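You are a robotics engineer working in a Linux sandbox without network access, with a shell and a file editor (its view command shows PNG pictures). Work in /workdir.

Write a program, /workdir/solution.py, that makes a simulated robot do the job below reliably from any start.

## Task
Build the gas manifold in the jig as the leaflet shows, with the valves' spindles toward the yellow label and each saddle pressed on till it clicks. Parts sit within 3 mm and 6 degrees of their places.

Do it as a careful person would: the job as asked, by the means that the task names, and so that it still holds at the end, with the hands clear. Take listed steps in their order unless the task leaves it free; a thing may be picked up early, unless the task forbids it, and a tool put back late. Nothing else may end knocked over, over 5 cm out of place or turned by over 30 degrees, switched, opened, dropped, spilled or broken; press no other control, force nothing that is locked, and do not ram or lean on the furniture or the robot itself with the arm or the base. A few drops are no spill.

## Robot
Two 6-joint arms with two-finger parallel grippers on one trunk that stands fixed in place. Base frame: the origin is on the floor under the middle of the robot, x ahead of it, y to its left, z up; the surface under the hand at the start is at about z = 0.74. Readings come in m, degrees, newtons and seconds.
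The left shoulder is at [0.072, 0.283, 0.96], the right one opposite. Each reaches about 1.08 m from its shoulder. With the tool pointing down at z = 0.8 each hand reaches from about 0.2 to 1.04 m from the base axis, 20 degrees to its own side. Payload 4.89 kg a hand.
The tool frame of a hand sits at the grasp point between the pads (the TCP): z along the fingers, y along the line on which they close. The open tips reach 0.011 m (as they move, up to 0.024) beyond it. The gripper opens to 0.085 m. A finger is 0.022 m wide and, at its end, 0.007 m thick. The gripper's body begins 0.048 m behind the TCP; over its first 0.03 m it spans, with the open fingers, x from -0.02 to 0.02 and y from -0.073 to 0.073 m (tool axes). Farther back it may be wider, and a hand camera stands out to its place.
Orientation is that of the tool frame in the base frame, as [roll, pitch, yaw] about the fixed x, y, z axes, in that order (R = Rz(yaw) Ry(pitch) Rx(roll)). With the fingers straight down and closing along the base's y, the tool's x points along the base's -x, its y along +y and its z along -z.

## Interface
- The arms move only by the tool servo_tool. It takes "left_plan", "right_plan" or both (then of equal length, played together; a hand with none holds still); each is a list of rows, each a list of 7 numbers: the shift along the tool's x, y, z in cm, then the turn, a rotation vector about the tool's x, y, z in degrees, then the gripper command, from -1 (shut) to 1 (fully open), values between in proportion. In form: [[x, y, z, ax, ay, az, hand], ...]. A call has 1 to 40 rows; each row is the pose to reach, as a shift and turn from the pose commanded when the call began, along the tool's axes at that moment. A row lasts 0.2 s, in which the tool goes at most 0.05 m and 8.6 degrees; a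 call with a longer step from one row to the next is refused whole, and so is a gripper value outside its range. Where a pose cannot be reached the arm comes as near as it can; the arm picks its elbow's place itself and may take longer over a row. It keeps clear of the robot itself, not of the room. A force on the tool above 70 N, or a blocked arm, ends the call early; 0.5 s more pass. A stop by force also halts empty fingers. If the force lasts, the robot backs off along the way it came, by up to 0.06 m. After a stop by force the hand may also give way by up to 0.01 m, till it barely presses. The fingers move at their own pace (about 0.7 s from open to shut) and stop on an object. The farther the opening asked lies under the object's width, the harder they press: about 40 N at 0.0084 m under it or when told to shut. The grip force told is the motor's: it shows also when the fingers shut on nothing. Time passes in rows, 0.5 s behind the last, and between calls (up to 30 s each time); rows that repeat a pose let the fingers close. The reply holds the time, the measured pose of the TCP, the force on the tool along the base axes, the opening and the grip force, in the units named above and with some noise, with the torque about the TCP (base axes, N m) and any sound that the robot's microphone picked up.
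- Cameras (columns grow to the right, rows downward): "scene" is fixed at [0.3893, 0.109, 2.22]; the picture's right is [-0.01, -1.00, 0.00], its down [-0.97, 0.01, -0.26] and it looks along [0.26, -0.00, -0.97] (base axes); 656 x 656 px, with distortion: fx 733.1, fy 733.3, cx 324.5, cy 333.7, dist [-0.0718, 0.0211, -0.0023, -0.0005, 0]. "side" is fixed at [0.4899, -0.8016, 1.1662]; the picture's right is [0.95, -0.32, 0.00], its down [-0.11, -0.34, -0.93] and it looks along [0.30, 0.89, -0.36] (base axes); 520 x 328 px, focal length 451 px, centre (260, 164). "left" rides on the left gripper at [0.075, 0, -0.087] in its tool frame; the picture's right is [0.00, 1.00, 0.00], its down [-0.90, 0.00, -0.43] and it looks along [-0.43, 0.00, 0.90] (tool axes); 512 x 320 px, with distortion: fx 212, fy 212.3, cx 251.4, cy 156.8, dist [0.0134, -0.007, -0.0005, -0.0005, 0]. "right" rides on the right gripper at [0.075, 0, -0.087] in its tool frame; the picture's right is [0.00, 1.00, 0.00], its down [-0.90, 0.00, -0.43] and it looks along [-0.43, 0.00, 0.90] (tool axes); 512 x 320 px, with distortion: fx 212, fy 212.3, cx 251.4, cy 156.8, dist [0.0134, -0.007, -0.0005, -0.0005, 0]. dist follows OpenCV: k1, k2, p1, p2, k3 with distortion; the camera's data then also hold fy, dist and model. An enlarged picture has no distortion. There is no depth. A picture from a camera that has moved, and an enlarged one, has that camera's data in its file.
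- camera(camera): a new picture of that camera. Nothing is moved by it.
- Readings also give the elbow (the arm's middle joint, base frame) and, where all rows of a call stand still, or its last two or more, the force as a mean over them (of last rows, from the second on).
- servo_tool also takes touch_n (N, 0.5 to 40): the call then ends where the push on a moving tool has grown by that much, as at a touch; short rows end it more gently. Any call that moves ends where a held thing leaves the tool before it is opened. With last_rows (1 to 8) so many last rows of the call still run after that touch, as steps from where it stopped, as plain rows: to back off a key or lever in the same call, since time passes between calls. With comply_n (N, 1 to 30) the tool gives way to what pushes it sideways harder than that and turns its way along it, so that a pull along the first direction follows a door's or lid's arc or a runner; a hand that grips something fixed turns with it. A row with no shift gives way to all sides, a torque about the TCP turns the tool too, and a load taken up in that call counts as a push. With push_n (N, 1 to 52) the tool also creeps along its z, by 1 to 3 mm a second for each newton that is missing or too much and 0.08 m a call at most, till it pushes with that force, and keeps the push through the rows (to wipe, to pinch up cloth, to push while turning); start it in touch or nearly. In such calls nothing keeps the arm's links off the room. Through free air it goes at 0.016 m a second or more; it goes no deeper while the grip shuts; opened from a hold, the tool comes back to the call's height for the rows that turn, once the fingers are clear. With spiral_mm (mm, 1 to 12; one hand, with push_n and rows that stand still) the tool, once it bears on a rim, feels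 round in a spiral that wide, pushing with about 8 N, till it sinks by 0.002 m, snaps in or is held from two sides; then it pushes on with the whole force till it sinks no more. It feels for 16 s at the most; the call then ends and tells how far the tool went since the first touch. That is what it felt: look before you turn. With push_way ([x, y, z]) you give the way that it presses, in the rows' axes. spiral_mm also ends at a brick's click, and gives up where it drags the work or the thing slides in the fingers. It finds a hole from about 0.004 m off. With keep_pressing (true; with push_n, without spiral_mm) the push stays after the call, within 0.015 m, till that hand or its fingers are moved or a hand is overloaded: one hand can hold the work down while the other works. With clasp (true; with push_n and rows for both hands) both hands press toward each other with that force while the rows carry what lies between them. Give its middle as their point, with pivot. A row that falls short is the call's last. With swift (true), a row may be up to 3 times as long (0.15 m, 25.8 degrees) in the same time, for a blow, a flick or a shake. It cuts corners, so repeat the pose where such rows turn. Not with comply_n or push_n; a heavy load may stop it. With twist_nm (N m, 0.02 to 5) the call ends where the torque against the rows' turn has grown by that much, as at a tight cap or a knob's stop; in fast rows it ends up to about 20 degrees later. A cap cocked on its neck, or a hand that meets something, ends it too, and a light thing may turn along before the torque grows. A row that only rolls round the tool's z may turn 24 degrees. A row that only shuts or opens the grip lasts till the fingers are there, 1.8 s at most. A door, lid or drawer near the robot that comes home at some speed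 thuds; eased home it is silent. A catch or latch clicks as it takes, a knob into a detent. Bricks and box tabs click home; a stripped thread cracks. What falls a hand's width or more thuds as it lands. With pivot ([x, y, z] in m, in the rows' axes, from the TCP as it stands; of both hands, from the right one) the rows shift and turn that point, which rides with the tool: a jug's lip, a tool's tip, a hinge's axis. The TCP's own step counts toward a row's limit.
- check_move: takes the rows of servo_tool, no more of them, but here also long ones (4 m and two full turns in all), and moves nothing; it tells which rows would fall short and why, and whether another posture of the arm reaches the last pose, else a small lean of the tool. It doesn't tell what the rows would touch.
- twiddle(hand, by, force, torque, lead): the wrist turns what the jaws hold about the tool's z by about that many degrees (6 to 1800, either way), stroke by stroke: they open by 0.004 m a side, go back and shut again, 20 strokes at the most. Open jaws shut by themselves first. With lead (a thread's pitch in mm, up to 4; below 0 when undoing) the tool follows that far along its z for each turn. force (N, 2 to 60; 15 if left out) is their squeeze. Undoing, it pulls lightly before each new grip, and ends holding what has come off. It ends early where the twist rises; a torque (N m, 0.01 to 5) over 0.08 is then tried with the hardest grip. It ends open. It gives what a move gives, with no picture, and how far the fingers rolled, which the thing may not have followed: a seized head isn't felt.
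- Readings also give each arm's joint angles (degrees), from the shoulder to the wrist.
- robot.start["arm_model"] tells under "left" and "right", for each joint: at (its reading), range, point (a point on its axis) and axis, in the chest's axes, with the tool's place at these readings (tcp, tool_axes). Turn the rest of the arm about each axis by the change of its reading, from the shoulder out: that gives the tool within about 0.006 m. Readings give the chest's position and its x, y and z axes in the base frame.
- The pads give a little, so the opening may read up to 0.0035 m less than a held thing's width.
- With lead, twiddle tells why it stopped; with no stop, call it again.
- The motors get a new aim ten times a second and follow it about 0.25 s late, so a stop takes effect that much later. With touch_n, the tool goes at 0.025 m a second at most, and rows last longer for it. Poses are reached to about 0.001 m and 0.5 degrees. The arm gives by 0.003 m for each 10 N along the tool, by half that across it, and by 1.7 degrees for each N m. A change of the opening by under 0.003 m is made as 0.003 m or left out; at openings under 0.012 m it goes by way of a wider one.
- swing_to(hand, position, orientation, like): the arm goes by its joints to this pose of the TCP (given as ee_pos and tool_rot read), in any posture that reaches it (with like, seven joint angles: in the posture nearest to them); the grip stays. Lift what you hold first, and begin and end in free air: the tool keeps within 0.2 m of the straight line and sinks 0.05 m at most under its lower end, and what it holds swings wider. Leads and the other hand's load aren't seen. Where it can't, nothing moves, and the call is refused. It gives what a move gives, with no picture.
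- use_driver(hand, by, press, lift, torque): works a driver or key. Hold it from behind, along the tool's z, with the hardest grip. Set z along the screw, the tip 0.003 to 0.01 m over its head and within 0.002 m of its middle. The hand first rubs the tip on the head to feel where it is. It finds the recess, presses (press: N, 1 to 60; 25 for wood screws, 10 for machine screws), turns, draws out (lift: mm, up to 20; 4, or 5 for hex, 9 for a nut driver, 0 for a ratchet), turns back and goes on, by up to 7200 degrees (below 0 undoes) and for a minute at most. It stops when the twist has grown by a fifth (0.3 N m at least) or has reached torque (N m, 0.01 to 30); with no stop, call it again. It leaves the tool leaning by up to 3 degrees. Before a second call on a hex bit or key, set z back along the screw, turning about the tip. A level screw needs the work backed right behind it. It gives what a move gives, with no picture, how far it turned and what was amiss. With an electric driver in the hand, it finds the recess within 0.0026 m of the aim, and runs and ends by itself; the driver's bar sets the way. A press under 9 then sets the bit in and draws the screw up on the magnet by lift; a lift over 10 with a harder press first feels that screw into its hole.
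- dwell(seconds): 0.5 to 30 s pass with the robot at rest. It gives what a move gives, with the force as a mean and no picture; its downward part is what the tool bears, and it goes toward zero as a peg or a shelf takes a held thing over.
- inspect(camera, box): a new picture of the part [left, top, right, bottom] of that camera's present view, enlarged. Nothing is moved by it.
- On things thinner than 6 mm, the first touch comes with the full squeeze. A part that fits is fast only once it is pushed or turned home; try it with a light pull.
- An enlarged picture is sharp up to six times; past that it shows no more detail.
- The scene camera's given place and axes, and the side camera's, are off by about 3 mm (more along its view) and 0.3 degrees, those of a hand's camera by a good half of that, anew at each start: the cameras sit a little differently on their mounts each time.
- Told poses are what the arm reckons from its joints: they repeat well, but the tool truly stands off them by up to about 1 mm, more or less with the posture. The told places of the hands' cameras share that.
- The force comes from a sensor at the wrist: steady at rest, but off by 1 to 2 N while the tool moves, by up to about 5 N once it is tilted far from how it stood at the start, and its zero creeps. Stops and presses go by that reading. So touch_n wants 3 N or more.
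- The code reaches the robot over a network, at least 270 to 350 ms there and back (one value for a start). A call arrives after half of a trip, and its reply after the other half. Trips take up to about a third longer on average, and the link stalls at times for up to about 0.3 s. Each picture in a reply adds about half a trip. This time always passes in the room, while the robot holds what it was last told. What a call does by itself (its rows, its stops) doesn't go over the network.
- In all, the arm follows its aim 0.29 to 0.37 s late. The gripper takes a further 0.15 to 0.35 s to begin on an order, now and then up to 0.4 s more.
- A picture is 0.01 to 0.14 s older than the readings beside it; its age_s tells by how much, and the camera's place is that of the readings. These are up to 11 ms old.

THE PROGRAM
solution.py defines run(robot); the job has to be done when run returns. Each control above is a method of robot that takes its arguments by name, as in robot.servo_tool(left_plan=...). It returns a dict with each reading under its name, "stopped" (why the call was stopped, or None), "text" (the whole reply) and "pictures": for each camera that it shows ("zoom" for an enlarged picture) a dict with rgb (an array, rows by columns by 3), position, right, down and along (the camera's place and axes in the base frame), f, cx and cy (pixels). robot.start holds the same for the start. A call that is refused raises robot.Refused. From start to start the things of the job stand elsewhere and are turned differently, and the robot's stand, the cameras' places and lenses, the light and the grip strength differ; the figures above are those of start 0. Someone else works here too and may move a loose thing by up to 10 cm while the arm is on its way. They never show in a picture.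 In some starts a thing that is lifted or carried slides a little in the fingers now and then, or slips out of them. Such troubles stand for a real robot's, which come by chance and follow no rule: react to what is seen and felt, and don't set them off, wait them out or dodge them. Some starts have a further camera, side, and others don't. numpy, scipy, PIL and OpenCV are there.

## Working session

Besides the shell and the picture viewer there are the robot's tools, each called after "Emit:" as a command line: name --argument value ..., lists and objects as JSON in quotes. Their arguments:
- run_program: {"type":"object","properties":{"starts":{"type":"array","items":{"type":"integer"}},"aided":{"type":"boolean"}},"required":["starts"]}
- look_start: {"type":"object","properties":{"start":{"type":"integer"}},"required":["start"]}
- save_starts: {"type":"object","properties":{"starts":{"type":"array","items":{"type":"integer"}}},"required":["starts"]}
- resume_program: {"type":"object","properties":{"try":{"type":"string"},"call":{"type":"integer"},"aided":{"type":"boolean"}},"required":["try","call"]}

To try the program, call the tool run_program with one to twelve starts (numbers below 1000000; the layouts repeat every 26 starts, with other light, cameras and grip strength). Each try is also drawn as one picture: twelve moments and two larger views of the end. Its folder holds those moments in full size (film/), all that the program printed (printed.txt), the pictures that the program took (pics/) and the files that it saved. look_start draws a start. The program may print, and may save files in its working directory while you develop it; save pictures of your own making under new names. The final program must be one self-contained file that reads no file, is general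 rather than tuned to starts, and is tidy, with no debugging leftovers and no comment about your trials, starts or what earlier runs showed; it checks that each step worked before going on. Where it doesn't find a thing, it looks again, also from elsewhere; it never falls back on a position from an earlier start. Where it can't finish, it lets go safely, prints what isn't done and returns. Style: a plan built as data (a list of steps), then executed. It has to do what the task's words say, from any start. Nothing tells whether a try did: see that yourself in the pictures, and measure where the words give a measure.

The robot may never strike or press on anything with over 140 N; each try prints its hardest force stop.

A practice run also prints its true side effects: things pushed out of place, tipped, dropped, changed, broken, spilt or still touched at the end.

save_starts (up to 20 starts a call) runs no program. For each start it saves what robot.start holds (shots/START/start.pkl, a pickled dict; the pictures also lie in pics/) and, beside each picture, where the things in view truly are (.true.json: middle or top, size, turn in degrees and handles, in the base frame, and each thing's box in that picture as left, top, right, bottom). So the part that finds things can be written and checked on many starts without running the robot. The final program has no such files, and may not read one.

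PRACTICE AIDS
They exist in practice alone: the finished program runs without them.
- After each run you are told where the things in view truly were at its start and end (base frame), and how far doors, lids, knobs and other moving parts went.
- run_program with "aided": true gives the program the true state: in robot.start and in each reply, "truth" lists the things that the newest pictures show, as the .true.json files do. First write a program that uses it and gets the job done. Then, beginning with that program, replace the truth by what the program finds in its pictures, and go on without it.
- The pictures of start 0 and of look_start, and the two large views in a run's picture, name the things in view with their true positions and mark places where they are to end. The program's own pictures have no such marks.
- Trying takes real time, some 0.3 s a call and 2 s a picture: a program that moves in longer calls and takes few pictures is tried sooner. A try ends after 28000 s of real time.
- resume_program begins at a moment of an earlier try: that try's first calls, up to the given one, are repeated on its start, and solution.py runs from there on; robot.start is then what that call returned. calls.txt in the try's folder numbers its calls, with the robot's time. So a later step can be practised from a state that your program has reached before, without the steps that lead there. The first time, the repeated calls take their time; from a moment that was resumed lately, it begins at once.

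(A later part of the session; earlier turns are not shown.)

View /workdir/v/a.png

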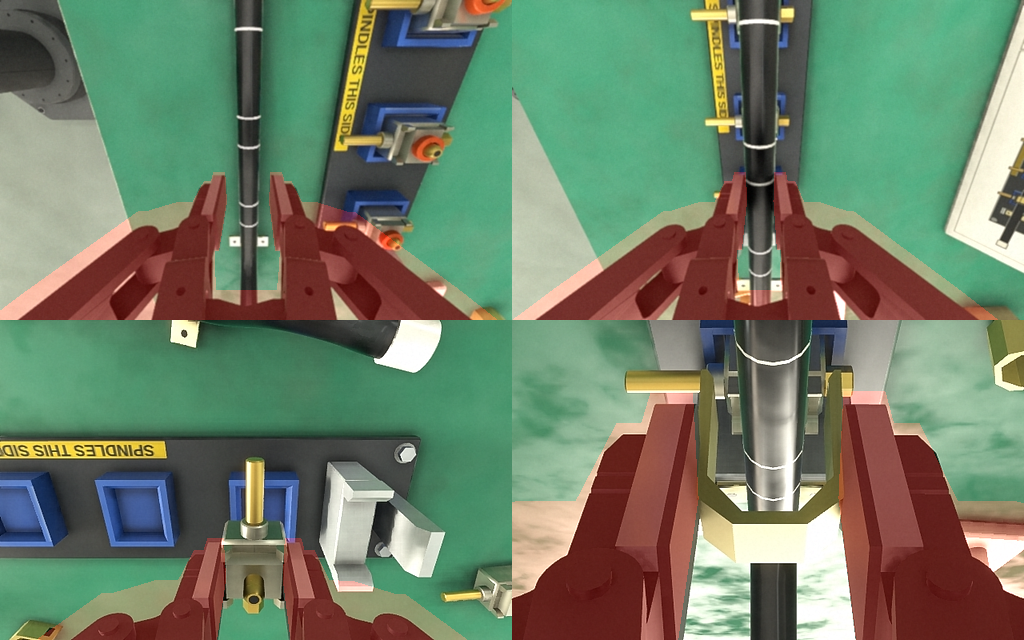

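Emit:
run_program --starts '[2,3,4,5,6,7]'

```text
start 2: the program ran to its end; ended at 792 s after 304 calls; force stops 0; side effects: none; picture: runs/015_start2/film.png
truly, at the start (base frame, m): short manifold pipe middle [0.689, 0.205, 0.769], turned 97.0 degrees; clip-on valve middle [0.72, 0.542, 0.758], turned -35.0 degrees; valve seal middle [0.932, -0.228, 0.762], turned -72.0 degrees; clip-on valve middle [0.958, 0.327, 0.758], turned -35.0 degrees; valve seal middle [0.946, -0.267, 0.762], turned -72.0 degrees; clip-on valve middle [0.808, 0.448, 0.758], turned 70.0 degrees; valve seal middle [0.959, -0.307, 0.762], turned -72.0 degrees; clip-on valve middle [0.95, 0.22, 0.758], turned 143.0 degrees; valve seal middle [0.972, -0.347, 0.762], turned -72.0 degrees; spring saddle middle [0.822, -0.269, 0.748], turned 119.0 degrees; spring saddle middle [0.747, -0.095, 0.748], turned -47.0 degrees; spring saddle middle [0.736, -0.152, 0.748], turned 101.0 degrees; spring saddle middle [1.0, -0.042, 0.748], turned 17.0 degrees
truly, at the end (base frame, m): short manifold pipe middle [0.83, 0.055, 0.813], turned -90.0 degrees; clip-on valve middle [0.819, 0.137, 0.774], turned -90.0 degrees; valve seal middle [0.831, 0.212, 0.784], turned -103.0 degrees; clip-on valve middle [0.82, -0.013, 0.774], turned -90.0 degrees; valve seal middle [0.83, 0.137, 0.784], turned 65.0 degrees; clip-on valve middle [0.82, 0.212, 0.774], turned -90.0 degrees; valve seal middle [0.83, 0.062, 0.784], turned -51.0 degrees; clip-on valve middle [0.819, 0.062, 0.774], turned -90.0 degrees; valve seal middle [0.831, -0.013, 0.784], turned 82.0 degrees; spring saddle middle [0.83, 0.137, 0.791], turned -90.0 degrees; spring saddle middle [0.831, 0.212, 0.791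], turned -90.0 degrees; spring saddle middle [0.83, 0.062, 0.791], turned -90.0 degrees; spring saddle middle [0.831, -0.013, 0.791], turned 90.0 degrees
valve 4 in its nest: the valve isn't where it was
seal 3 on its spigot: stopped in row 2 (right hand): the held thing left the tool; the commanded pose is now the measured one
saddle 1 clicked on: the left arm fell short by 9 mm and 1 degrees
saddle 2 clicked on: the right arm fell short by 9 mm and 1 degrees
saddle 3 clicked on: the right arm fell short by 10 mm and 1 degrees
saddle 4 clicked on: the left arm fell short by 11 mm and 0 degrees

start 3: the program ran to its end; ended at 1691 s after 640 calls; force stops 0; side effects: none; picture: runs/015_start3/film.png
truly, at the start (base frame, m): short manifold pipe middle [0.728, 0.078, 0.769], turned -88.0 degrees; clip-on valve middle [0.73, 0.453, 0.758], turned -77.0 degrees; valve seal middle [0.953, -0.035, 0.762], turned -120.0 degrees; clip-on valve middle [0.921, 0.337, 0.758], turned 138.0 degrees; valve seal middle [0.932, -0.071, 0.762], turned -120.0 degrees; clip-on valve middle [1.004, 0.388, 0.758], turned -177.0 degrees; valve seal middle [0.911, -0.108, 0.762], turned -120.0 degrees; clip-on valve middle [0.913, 0.435, 0.758], turned -123.0 degrees; valve seal middle [0.89, -0.144, 0.762], turned -120.0 degrees; spring saddle middle [0.797, -0.148, 0.748], turned 13.0 degrees; spring saddle middle [0.667, -0.035, 0.748], turned -93.0 degrees; spring saddle middle [0.655, 0.19, 0.748], turned -142.0 degrees; spring saddle middle [0.875, -0.239, 0.748], turned -112.0 degrees
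truly, at the end (base frame, m): short manifold pipe middle [0.83, 0.154, 0.814], turned -90.0 degrees; clip-on valve middle [0.819, 0.082, 0.769], turned 180.0 degrees; valve seal middle [0.83, 0.237, 0.784], turned 3.0 degrees; clip-on valve middle [0.82, 0.313, 0.774], turned -90.0 degrees; valve seal middle [0.831, 0.313, 0.784], turned -43.0 degrees; clip-on valve middle [0.819, 0.162, 0.774], turned -91.0 degrees; valve seal middle [0.831, 0.087, 0.785], turned -108.0 degrees; clip-on valve middle [0.819, 0.237, 0.774], turned -90.0 degrees; valve seal middle [0.83, 0.163, 0.784], turned -14.0 degrees; spring saddle middle [0.83, 0.162, 0.791], turned -91.0 degrees; spring saddle middle [0.83, 0.237, 0.791], turned -90.0 degrees; spring saddle middle [0.831, 0.313, 0.791], turned -90.0 degrees; spring saddle middle [0.761, -0.15, 0.755], turned 30.0 degrees
valve 1 in its nest: stopped in row 2 (left hand): the held thing left the tool; the commanded pose is now the measured one
valve 1 in its nest: the valve isn't where it was
valve 1 in its nest: stopped in row 7 (left hand): the held thing left the tool; the commanded pose is now the measured one
valve 3 in its nest: stopped in row 13 (left hand): the held thing left the tool; the commanded pose is now the measured one
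valve 3 in its nest: stopped in row 2 (left hand): the held thing left the tool; the commanded pose is now the measured one
valve 4 in its nest: the fingers didn't shut on the valve as they should
valve 4 in its nest: the fingers didn't shut on the valve as they should
valve 4 in its nest: the fingers didn't shut on the valve as they should
valve 4 in its nest: stopped in row 1 (left hand): the held thing left the tool; the commanded pose is now the measured one
saddle 4 clicked on: the saddle wouldn't go into its place
saddle 4 clicked on: the saddle wouldn't go into its place
saddle 4 clicked on: the saddle wouldn't go into its place
saddle 4 clicked on: the saddle wouldn't go into its place
saddle 4 clicked on: the saddle wouldn't go into its place
saddle 4 clicked on: the saddle wouldn't go into its place
Stopped: the saddle wouldn't go into its place. Not done: saddle 4 clicked on.

start 4: the program ran to its end; ended at 1106 s after 418 calls; force stops 0; side effects: none; picture: runs/015_start4/film.png
truly, at the start (base frame, m): short manifold pipe middle [0.72, 0.021, 0.769], turned 109.0 degrees; clip-on valve middle [0.843, 0.375, 0.758], turned 176.0 degrees; valve seal middle [0.93, -0.197, 0.762], turned -70.0 degrees; clip-on valve middle [0.933, 0.44, 0.758], turned -169.0 degrees; valve seal middle [0.944, -0.237, 0.762], turned -70.0 degrees; clip-on valve middle [0.787, 0.368, 0.758], turned 173.0 degrees; valve seal middle [0.959, -0.276, 0.762], turned -70.0 degrees; clip-on valve middle [0.959, 0.253, 0.758], turned 24.0 degrees; valve seal middle [0.973, -0.315, 0.762], turned -70.0 degrees; spring saddle middle [0.763, -0.395, 0.748], turned 25.0 degrees; spring saddle middle [0.816, -0.237, 0.748], turned 119.0 degrees; spring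 saddle middle [0.948, 0.073, 0.748], turned 22.0 degrees; spring saddle middle [1.081, -0.383, 0.748], turned 102.0 degrees
truly, at the end (base frame, m): short manifold pipe middle [0.83, 0.055, 0.813], turned -90.0 degrees; clip-on valve middle [0.819, 0.137, 0.774], turned -90.0 degrees; clip-on valve middle [0.82, 0.212, 0.774], turned -90.0 degrees; valve seal middle [0.83, -0.013, 0.784], turned -99.0 degrees; clip-on valve middle [0.819, 0.062, 0.774], turned -90.0 degrees; valve seal middle [0.83, 0.062, 0.784], turned -158.0 degrees; clip-on valve middle [0.819, -0.013, 0.774], turned -90.0 degrees; valve seal middle [0.83, 0.137, 0.784], turned -144.0 degrees; spring saddle middle [0.763, -0.395, 0.748], turned 25.0 degrees; spring saddle middle [0.831, 0.212, 0.791], turned -90.0 degrees; spring saddle middle [0.83, 0.062, 0.791], turned -90.0 degrees; spring saddle middle [0.83, 0.137, 0.791], turned -90.0 degrees
saddle 4 clicked on: no saddle was found
saddle 4 clicked on: no saddle was found
saddle 4 clicked on: no saddle was found
saddle 4 clicked on: no saddle was found
saddle 4 clicked on: no saddle was found
saddle 4 clicked on: no saddle was found
saddle 4 clicked on: no saddle was found
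Stopped: no saddle was found. Not done: saddle 4 clicked on.

start 5: the program ran to its end; ended at 1083 s after 428 calls; force stops 0; side effects: none; picture: runs/015_start5/film.png
truly, at the start (base frame, m): short manifold pipe middle [0.694, -0.14, 0.769], turned 93.0 degrees; clip-on valve middle [0.699, 0.196, 0.758], turned -128.0 degrees; valve seal middle [0.918, -0.156, 0.762], turned -86.0 degrees; clip-on valve middle [0.841, 0.324, 0.758], turned -100.0 degrees; valve seal middle [0.921, -0.198, 0.762], turned -86.0 degrees; clip-on valve middle [0.867, 0.416, 0.758], turned 45.0 degrees; valve seal middle [0.924, -0.24, 0.762], turned -86.0 degrees; clip-on valve middle [1.041, 0.293, 0.758], turned 147.0 degrees; valve seal middle [0.926, -0.281, 0.762], turned -86.0 degrees; spring saddle middle [0.894, -0.348, 0.748], turned -41.0 degrees; spring saddle middle [1.053, -0.392, 0.748], turned -155.0 degrees; spring saddle middle [0.768, -0.112, 0.748], turned -26.0 degrees; spring saddle middle [0.825, -0.275, 0.748], turned -68.0 degrees; seal board middle [0.922, -0.219, 0.751], turned -86.0 degrees
truly, at the end (base frame, m): short manifold pipe middle [0.831, 0.005, 0.813], turned -90.0 degrees; clip-on valve middle [0.819, 0.087, 0.774], turned -89.0 degrees; clip-on valve middle [0.82, 0.012, 0.774], turned -90.0 degrees; valve seal middle [0.83, 0.012, 0.784], turned 169.0 degrees; clip-on valve middle [0.82, 0.162, 0.774], turned -90.0 degrees; valve seal middle [0.831, 0.087, 0.784], turned 176.0 degrees; clip-on valve middle [0.82, -0.062, 0.774], turned -90.0 degrees; valve seal middle [0.83, 0.163, 0.784], turned 154.0 degrees; spring saddle middle [0.831, 0.162, 0.791], turned -90.0 degrees; spring saddle middle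 [0.831, 0.012, 0.791], turned -90.0 degrees; spring saddle middle [0.83, 0.087, 0.791], turned -90.0 degrees; spring saddle middle [0.831, -0.062, 0.791], turned -90.0 degrees
seal 1 on its spigot: stopped in row 2 (right hand): the held thing left the tool; the commanded pose is now the measured one
saddle 1 clicked on: the saddle wouldn't go into its place
saddle 1 clicked on: the saddle wouldn't go into its place
saddle 4 clicked on: the saddle wouldn't go into its place

start 6: the program ran to its end; ended at 1228 s after 470 calls; force stops 0; side effects: none; picture: runs/015_start6/film.png
truly, at the start (base frame, m): short manifold pipe middle [0.699, 0.194, 0.769], turned 93.0 degrees; clip-on valve middle [0.872, 0.266, 0.758], turned 175.0 degrees; valve seal middle [0.865, -0.289, 0.762], turned -51.0 degrees; clip-on valve middle [0.936, 0.104, 0.758], turned 33.0 degrees; valve seal middle [0.891, -0.322, 0.762], turned -51.0 degrees; clip-on valve middle [0.94, 0.41, 0.758], turned 171.0 degrees; valve seal middle [0.918, -0.355, 0.762], turned -51.0 degrees; clip-on valve middle [0.703, 0.472, 0.758], turned 142.0 degrees; valve seal middle [0.944, -0.387, 0.762], turned -51.0 degrees; spring saddle middle [0.947, -0.071, 0.748], turned 139.0 degrees; spring saddle middle [1.091, -0.285, 0.748], turned -141.0 degrees; spring saddle middle [0.678, -0.165, 0.748], turned 154.0 degrees; spring saddle middle [0.662, -0.222, 0.748], turned -161.0 degrees
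truly, at the end (base frame, m): short manifold pipe middle [0.785, -0.086, 0.802], turned -70.0 degrees; clip-on valve middle [0.819, -0.038, 0.774], turned -90.0 degrees; valve seal middle [0.831, -0.113, 0.784], turned 161.0 degrees; clip-on valve middle [0.82, -0.113, 0.774], turned -90.0 degrees; valve seal middle [0.83, -0.038, 0.784], turned -75.0 degrees; clip-on valve middle [0.981, 0.004, 0.753], turned -25.0 degrees; valve seal middle [0.949, -0.062, 0.747], turned 24.0 degrees; clip-on valve middle [0.743, 0.064, 0.758], turned -72.0 degrees; valve seal middle [0.75, 0.066, 0.772], turned 133.0 degrees; spring saddle middle [0.806, 0.001, 0.763], turned -67.0 degrees; spring saddle middle [1.091, -0.285, 0.748], turned -141.0 degrees; spring saddle middle [0.691, -0.09, 0.755], turned 30.0 degrees; spring saddle middle [0.748, 0.066, 0.778], turned -72.0 degrees
seal 2 on its spigot: stopped in row 2 (right hand): the held thing left the tool; the commanded pose is now the measured one
saddle 1 clicked on: the saddle isn't where it was
saddle 2 clicked on: stopped in row 14 (left hand): the held thing left the tool; the commanded pose is now the measured one
saddle 2 clicked on: the saddle wouldn't go into its place
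saddle 2 clicked on: the saddle wouldn't go into its place
saddle 2 clicked on: the saddle wouldn't go into its place
Stopped: the saddle wouldn't go into its place. Not done: saddle 2 clicked on, saddle 3 clicked on, saddle 4 clicked on.

start 7: the program ran to its end; ended at 566 s after 246 calls; force stops 0; side effects: none; picture: runs/015_start7/film.png
truly, at the start (base frame, m): short manifold pipe middle [0.734, 0.01, 0.769], turned -92.0 degrees; clip-on valve middle [1.036, 0.279, 0.758], turned -19.0 degrees; valve seal middle [0.839, -0.291, 0.762], turned -75.0 degrees; clip-on valve middle [0.97, 0.411, 0.758], turned 14.0 degrees; valve seal middle [0.85, -0.332, 0.762], turned -75.0 degrees; clip-on valve middle [0.922, 0.269, 0.758], turned -112.0 degrees; valve seal middle [0.861, -0.372, 0.762], turned -75.0 degrees; clip-on valve middle [0.91, 0.153, 0.758], turned -64.0 degrees; valve seal middle [0.872, -0.413, 0.762], turned -75.0 degrees; spring saddle middle [0.666, -0.237, 0.748], turned -113.0 degrees; spring saddle middle [0.663, -0.062, 0.748], turned -106.0 degrees; spring saddle middle [0.771, -0.42, 0.748], turned -139.0 degrees; spring saddle middle [0.999, -0.343, 0.748], turned -75.0 degrees; seal board middle [0.855, -0.352, 0.751], turned -75.0 degrees
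truly, at the end (base frame, m): short manifold pipe middle [0.83, -0.046, 0.813], turned -90.0 degrees; clip-on valve middle [0.819, -0.113, 0.774], turned -90.0 degrees; valve seal middle [0.83, 0.112, 0.784], turned 71.0 degrees; clip-on valve middle [0.819, -0.038, 0.774], turned -90.0 degrees; valve seal middle [0.831, 0.038, 0.784], turned 60.0 degrees; clip-on valve middle [0.819, 0.112, 0.774], turned -90.0 degrees; valve seal middle [0.83, -0.039, 0.784], turned -75.0 degrees; clip-on valve middle [0.82, 0.037, 0.774], turned -90.0 degrees; valve seal middle [0.83, -0.113, 0.784], turned -80.0 degrees; spring saddle middle [0.831, 0.037, 0.791], turned 90.0 degrees; spring saddle middle [0.83, 0.112, 0.791], turned -90.0 degrees; spring saddle middle [0.83, -0.113, 0.791], turned -90.0 degrees; spring saddle middle [0.83, -0.038, 0.791], turned -90.0 degrees
saddle 4 clicked on: stopped in row 3 (right hand): the held thing left the tool; the commanded pose is now the measured one
```

```bash
cd /workdir && ls && ls dev dev/src && wc -l dev/src/*.py
```

```text
__pycache__
dev
mont.py
pics
runs
shots
solution.py
start0
v
dev:
P1.json
P2.json
P3.json
all.py
base0.py
c1.py
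c2.py
c3.py
c4.py
c5.py
dbg.py
e1.py
e2.py
e3.py
e4.py
e5.py
ed.py
fit0.py
good014.py
kv.py
lg.sh
lib.py
m1.py
m2.py
m3.py
m4.py
mk.sh
s1.py
s2.py
s3.py
show.py
src
t1.py
t2.py
t3.py
t4.py
t5.py

dev/src:
10_geometry.py
20_shapes.py
30_vision.py
40_kinds.py
50_bench.py
60_reach.py
70_planner.py
80_arm.py
90_work.py
   78 dev/src/10_geometry.py
  207 dev/src/20_shapes.py
  213 dev/src/30_vision.py
  122 dev/src/40_kinds.py
  187 dev/src/50_bench.py
   87 dev/src/60_reach.py
  213 dev/src/70_planner.py
  135 dev/src/80_arm.py
  298 dev/src/90_work.py
 1540 total
```

```bash
cd /workdir && cat dev/src/10_*.py dev/src/20_*.py
```

```text
"""Builds the gas manifold: four valves, four seals, the pipe and four saddles.

Things are found by matching their shapes to pictures, moved by legs that a small
planner picks (with a stop on the bench where one grip won't do), and looked at again
before they count as done. Lengths are in mm and angles in degrees; a pose is a 4 x 4
matrix in the base frame.
"""
from collections import namedtuple
from functools import lru_cache

import cv2
import numpy as np
from scipy.ndimage import gaussian_filter1d
from scipy.spatial import ConvexHull
from scipy.spatial.transform import Rotation

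BENCH_Z = 740.0
BENCH_AREA = np.array([[540.0, -640.0], [1260.0, 760.0]])
UP = np.array([0.0, 0.0, 1.0])


class Trouble(Exception):
    """A step didn't go as planned; the bench has to be looked at again."""


# ---------------------------------------------------------------- geometry

inv = np.linalg.inv


def unit(v):
    v = np.asarray(v, float)
    return v / (np.linalg.norm(v, axis=-1, keepdims=True) + 1e-12)


def frame(axes=np.eye(3), origin=(0, 0, 0)):
    pose = np.eye(4)
    pose[:3, :3], pose[:3, 3] = axes, origin
    return pose


def shift(x=0.0, y=0.0, z=0.0):
    return frame(origin=(x, y, z))


def turn(x=0.0, y=0.0, z=0.0):
    return frame(Rotation.from_rotvec([x, y, z], degrees=True).as_matrix())


def turned_about(pose, point, rotation):
    """The pose, turned by a rotation vector about a point in the base frame."""
    return shift(*point) @ turn(*rotation) @ shift(*-point) @ pose


def rotation_of(pose):
    return Rotation.from_matrix(pose[:3, :3]).as_rotvec(degrees=True)


def apply(pose, points):
    """Points carried by one pose, or by each of a stack of poses."""
    moved = points @ np.swapaxes(pose[..., :3, :3], -1, -2)
    return moved + (pose[:3, 3] if pose.ndim == 2 else pose[:, None, :3, 3])


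def apart(a, b, point=np.zeros(3)):
    """Distance (at a point that both carry) and angle between two poses."""
    return (np.linalg.norm(apply(a, point) - apply(b, point)),
            np.linalg.norm(rotation_of(inv(a) @ b)))


def ramp(value, zero, one):
    return np.clip((value - zero) / (one - zero), 0, 1)


def disc(radius):
    return cv2.getStructuringElement(cv2.MORPH_ELLIPSE, (2 * int(radius) + 1,) * 2)


# ---------------------------------------------------------------- shapes

GREEN, GOLD, RED, BLUE, DARK, PALE = range(6)
NO_COLOUR = -1
Solid = namedtuple("Solid", "quads normals edges edge_normals colours")


def loft(colour, loops, ring=False):
    """A solid whose skin runs through loops of points; a ring joins its last to its first."""
    loops = np.asarray(loops, float)
    if ring:
        loops = np.concatenate([loops, loops[:1]])
    else:
        caps = loops[[0, -1]].mean(1, keepdims=True).repeat(loops.shape[1], 1)
        loops = np.concatenate([caps[:1], loops, caps[1:]])
    for loops in (loops, loops[:, ::-1]):
        beside = np.roll(loops, -1, 1)
        quads = np.stack([loops[:-1], beside[:-1], beside[1:], loops[1:]], 2)
        normals = np.cross(quads[:, :, 2] - quads[:, :, 0], quads[:, :, 3] - quads[:, :, 1])
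        if (normals * quads[:, :, 0]).sum() > 0:
            break
    normals = unit(normals)
    edges = np.concatenate([quads[:, :, [0, 1]], quads[:, :, [0, 3]]])
    pairs = np.concatenate([np.stack([normals, np.roll(normals, 1, k)], 2) for k in (0, 1)])
    return Solid(quads.reshape(-1, 4, 3), normals.reshape(-1, 3), edges.reshape(-1, 2, 3),
                 pairs.reshape(-1, 2, 3), np.full(normals.size // 3, colour))


def section(axis, at, outline):
    """A flat outline, set across an axis (0, 1 or 2) at a place along it."""
    return np.insert(np.asarray(outline, float), axis, at, axis=1)


def rect(a, b, centre=(0, 0)):
    return np.array([(-a, -b), (a, -b), (a, b), (-a, b)]) + centre


def circle(radius, centre=(0, 0), sides=20):
    angles = np.arange(sides) * 2 * np.pi / sides
    return radius * np.stack([np.cos(angles), np.sin(angles)], 1) + centre


def prism(colour, axis, span, outline):
    return loft(colour, [section(axis, at, outline) for at in span])


def lathe(colour, axis, profile, centre=(0, 0), sides=20, ring=False):
    return loft(colour, [section(axis, at, circle(r, centre, sides)) for at, r in profile], ring)


def channel(colour, x, half_width, walls):
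    """A U along x. Each wall is an (outer, inner) pair of (y, z) points, from a tip inward."""
    half = np.array(walls, float)
    return loft(colour, [[(x - half_width, *outer), (x + half_width, *outer),
                          (x + half_width, *inner), (x - half_width, *inner)]
                         for outer, inner in np.concatenate([half, half[::-1] * [-1, 1]])])


class Shape:
    """A rigid thing made of coloured solids."""

    def __init__(self, *solids):
        self.quads, self.normals, self.edges, self.edge_normals, self.colours = (
            np.concatenate(field) for field in zip(*solids))
        self.creased = (self.edge_normals[:, 0] * self.edge_normals[:, 1]).sum(1) < 0.85
        self.lengths = np.linalg.norm(self.edges[:, 1] - self.edges[:, 0], axis=1)
        self.corners = np.unique(self.quads.reshape(-1, 3), axis=0)
        self.middle = (self.corners.min(0) + self.corners.max(0)) / 2
        self.radius = np.linalg.norm(self.corners - self.middle, axis=1).max()

    @lru_cache(None)
    def skin(self, step):
        """Points all over the surface, about a step apart."""
        points = []
        for a, b, c, d in self.quads:
            sides = np.linalg.norm([[b - a, c - d], [d - a, c - b]], axis=2).max(1)
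            u, v = (np.linspace(0, 1, int(side / step) + 2)[:, None] for side in sides)
            near, far = a + u * (b - a), d + u * (c - d)
            points.append((near + v[:, None] * (far - near)).reshape(-1, 3))
        points = np.concatenate(points)
        points = points[np.argsort(-np.linalg.norm(points - self.middle, axis=1))]
        return points[np.unique(np.round(points / step * 1.2), axis=0, return_index=True)[1]]

    def cast(self, eye, rays):
        """For rays from the eye: the multiple of each that hits the shape, and the colour hit."""
        depth = ((self.quads[:, 0] - eye) * self.normals).sum(1)
        front = depth < 0
        quads = self.quads[front] - eye
        inside = True
        for k in range(4):
            inside = inside & (rays @ np.cross(quads[:, k - 1], quads[:, k]).T <= 0)
        reach = np.where(inside, depth[front] / np.minimum(rays @ self.normals[front].T, -1e-9), np.inf)
        nearest = reach.min(1)
        return nearest, np.where(nearest < np.inf, self.colours[front][reach.argmin(1)], NO_COLOUR)

    def outline(self, eye, step):
        """Points, a step apart, and directions on the edges that may show from the eye."""
        front = np.einsum("ekj,ej->ek", self.edge_normals, eye - self.edges[:, 0]) > 0
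        shown = np.flatnonzero((front[:, 0] != front[:, 1]) | (front[:, 0] & self.creased))
        ends = np.cumsum(self.lengths[shown])
        marks = np.arange(step / 2, ends[-1], step)
        index = np.searchsorted(ends, marks)
        edges = self.edges[shown[index]]
        ways = unit(edges[:, 1] - edges[:, 0])
        return edges[:, 1] - ways * (ends[index] - marks)[:, None], ways


NESTS = (-112.5, -37.5, 37.5, 112.5)
PEGS = (-63, -21, 21, 63)
BOTH = (-1, 1)


def bevelled(a, b, bevel):
    return [(-a, bevel - b), (bevel - a, -b), (a - bevel, -b), (a, bevel - b),
            (a, b - bevel), (a - bevel, b), (bevel - a, b), (-a, b - bevel)]


def bent_tube(colour, radius, line):
    """A tube along a line of (x, z) points."""
    line = np.array([(x, 0, z) for x, z in line], float)
    across = np.cross(unit(np.gradient(line, axis=0)), [0, 1, 0])
    return loft(colour, [[point + a * side + [0, b, 0] for a, b in circle(radius)]
                         for point, side in zip(line, across)])


# The jig's x runs toward the pipe's inlet and its y away from the label. Each part is
# described as it sits in the jig, with z = 0 under it.
LABEL = prism(GOLD, 2, (8.2, 8.4), rect(55, 5, (0, -33)))
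JIG = Shape(
    prism(DARK, 2, (0, 8.2), rect(204.6, 40.5)),
    LABEL,
    prism(PALE, 1, (-12, 12), [(-180.8, 8.2), (-190.9, 8.2), (-190.9, 67.8), (-184.8, 67.8), (-180.8, 62.8)]),
    *(channel(PALE, 160 * side, 9, [((28, 59.1), (24.6, 59.1)), ((28, 53.2), (20.65, 53.2)),
                                    ((28, 8.2), (20.65, 44))]) for side in BOTH),
    *(loft(BLUE, [section(2, z, rect(19.7 - inset, 21.65 - inset, (x, 0)))
                  for z, inset in ((8.2, 0), (24, 0), (24, 3.55), (19.85, 6.1), (16, 6.1))])
      for x in NESTS))
BOARD = Shape(
    loft(PALE, [section(2, z, rect(84 - inset, 28 - inset)) for z, inset in ((0, 0), (6, 0), (8, 2))]),
    *(lathe(PALE, 2, [(8, 6), (20, 6)], (x, 0)) for x in PEGS))
LEAFLET = Shape(prism(PALE, 0, (-211, 211), [(0, 0), (153, 266), (155, 265), (2, 0)]),
                prism(PALE, 2, (0, 2), rect(211, 95, (0, 97))))
VALVE = Shape(
    loft(PALE, [section(2, z, bevelled(13 - inset, 14.7 - inset, 1.01 - inset))
                for z, inset in ((0, 1), (1, 0), (19, 0), (20, 1))]),
    prism(PALE, 0, (-11, 11), [(-10, 20), (10, 20), (10, 24.45), (8.3, 26), (-8.3, 26), (-10, 24.45)]),
    *(prism(PALE, 1, (9.5 * b, 13.5 * b), np.array([(8.6, 20), (12.5, 20), (12.5, 26), (10.95, 26), (8.6, 22.3)]) * [a, 1])
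      for a in BOTH for b in BOTH),
    lathe(GOLD, 2, [(26, 4.03), (33.5, 4.03), (36, 2.9)]),
    lathe(DARK, 2, [(35.9, 2), (36.05, 2)]),
    lathe(PALE, 1, [(-14.7, 5.3), (-20.7, 5.3)], (0, 14)),
    lathe(GOLD, 1, [(-20.7, 3.2), (-45.7, 3.2)], (0, 14)),
    lathe(GOLD, 1, [(14.7, 4.83), (23.6, 4.83)], (0, 14), sides=6))
SEAL = Shape(lathe(RED, 2, [(0, 4.4), (0, 7.78), (5, 7.78), (5, 4.4)], sides=24, ring=True))
PIPE = Shape(
    lathe(DARK, 0, [(-179.7, 8.95), (-171, 8.95)], (0, 11.1)),
    bent_tube(DARK, 8.12, [(-171, 11.1), (160, 11.1), (168, 11.3), (176, 14), (187, 23), (199, 39), (210, 46),
                           (220, 46), (231, 42.5), (242, 37), (252, 35)]),
    lathe(PALE, 0, [(252, 10), (269.6, 10)], (0, 35)),
    *(lathe(PALE, 0, [(x + 10.3 * side, 8.2), (x + 11.6 * side, 8.2)], (0, 11.1)) for x in NESTS for side in BOTH),
    *(prism(PALE, 2, (0, 2.2), rect(6.6, 19.55, (160 * side, 0))) for side in BOTH))
SADDLE = Shape(
    channel(GOLD, 0, 8, [((13.03, 0), (11.9, 0)), ((12.98, 2.5), (10.5, 2.5)), ((12.63, 21.9), (10.58, 21.9)),
                         ((12.03, 26), (9.3, 23.33)), ((6, 30.7), (4.65, 28.55))]),
    *(prism(DARK, 1, (12.7 * side, 13.05 * side), rect(4, 2.25, (0, 5.65))) for side in BOTH))


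def tip_depth(opening):
    """How far the finger tips reach beyond the tool's origin."""
    return np.sqrt(57.5 ** 2 - (opening / 2 - 5.7) ** 2) - 33


def finger_solids(opening, sections):
    """Both fingers' share of (z, half width, inner y, outer y) sections, y counted from the pads."""
    return [loft(DARK, [section(2, z, rect(half, (outer - inner) / 2, (0, side * (opening + inner + outer) / 2)))
                        for z, half, inner, outer in sections]) for side in BOTH]


def pads(opening):
    """The rubber pads, and the strip of their backing that the hand's camera sees."""
    tip = tip_depth(opening)
    corner = circle(4, (7, tip - 4), 16)[:5]
    rubber = [(11, tip - 37.5), *corner, *corner[::-1] * [-1, 1], (-11, tip - 37.5)]
    backing = [*rubber[:5], (7.4, tip - 37.5)]
    return Shape(*(prism(DARK, 1, side * (opening / 2 + np.array(span)), outline)
                   for side in BOTH for span, outline in (((0, 1.4), rubber), ((1.4, 6.7), backing))))


@lru_cache(None)
def fingers(opening):
    tip = tip_depth(opening)
    return Shape(*finger_solids(opening, [(tip, 11, 0, 7), (tip - 37.5, 11, 0, 7)]),
                 *finger_solids(opening, [(tip - 5, 8, 7, 12), (tip - 27, 8, 7, 14), (tip - 34, 15, 3, 18),
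                                          (tip - 46, 19, 1, 28)]))


@lru_cache(None)
def hand_body(opening):
    half = opening / 2
    return Shape(
        *finger_solids(opening, [(tip_depth(opening) - 46, 20, 1, 28), (-52, 20, 3 - 0.6 * half, 46.5 - 0.37 * half)]),
        loft(DARK, [section(2, z, rect(20, y)) for z, y in ((-52, 46.5 + 0.63 * half), (-78, 61 + 0.28 * half))]),
        lathe(DARK, 2, [(-72, 30), (-90, 39), (-200, 42)], sides=12),
        prism(DARK, 2, (-115, -82), rect(28, 15, (67, 0))),
        prism(DARK, 2, (-115, -72), rect(13, 15, (-44, 0))))
```

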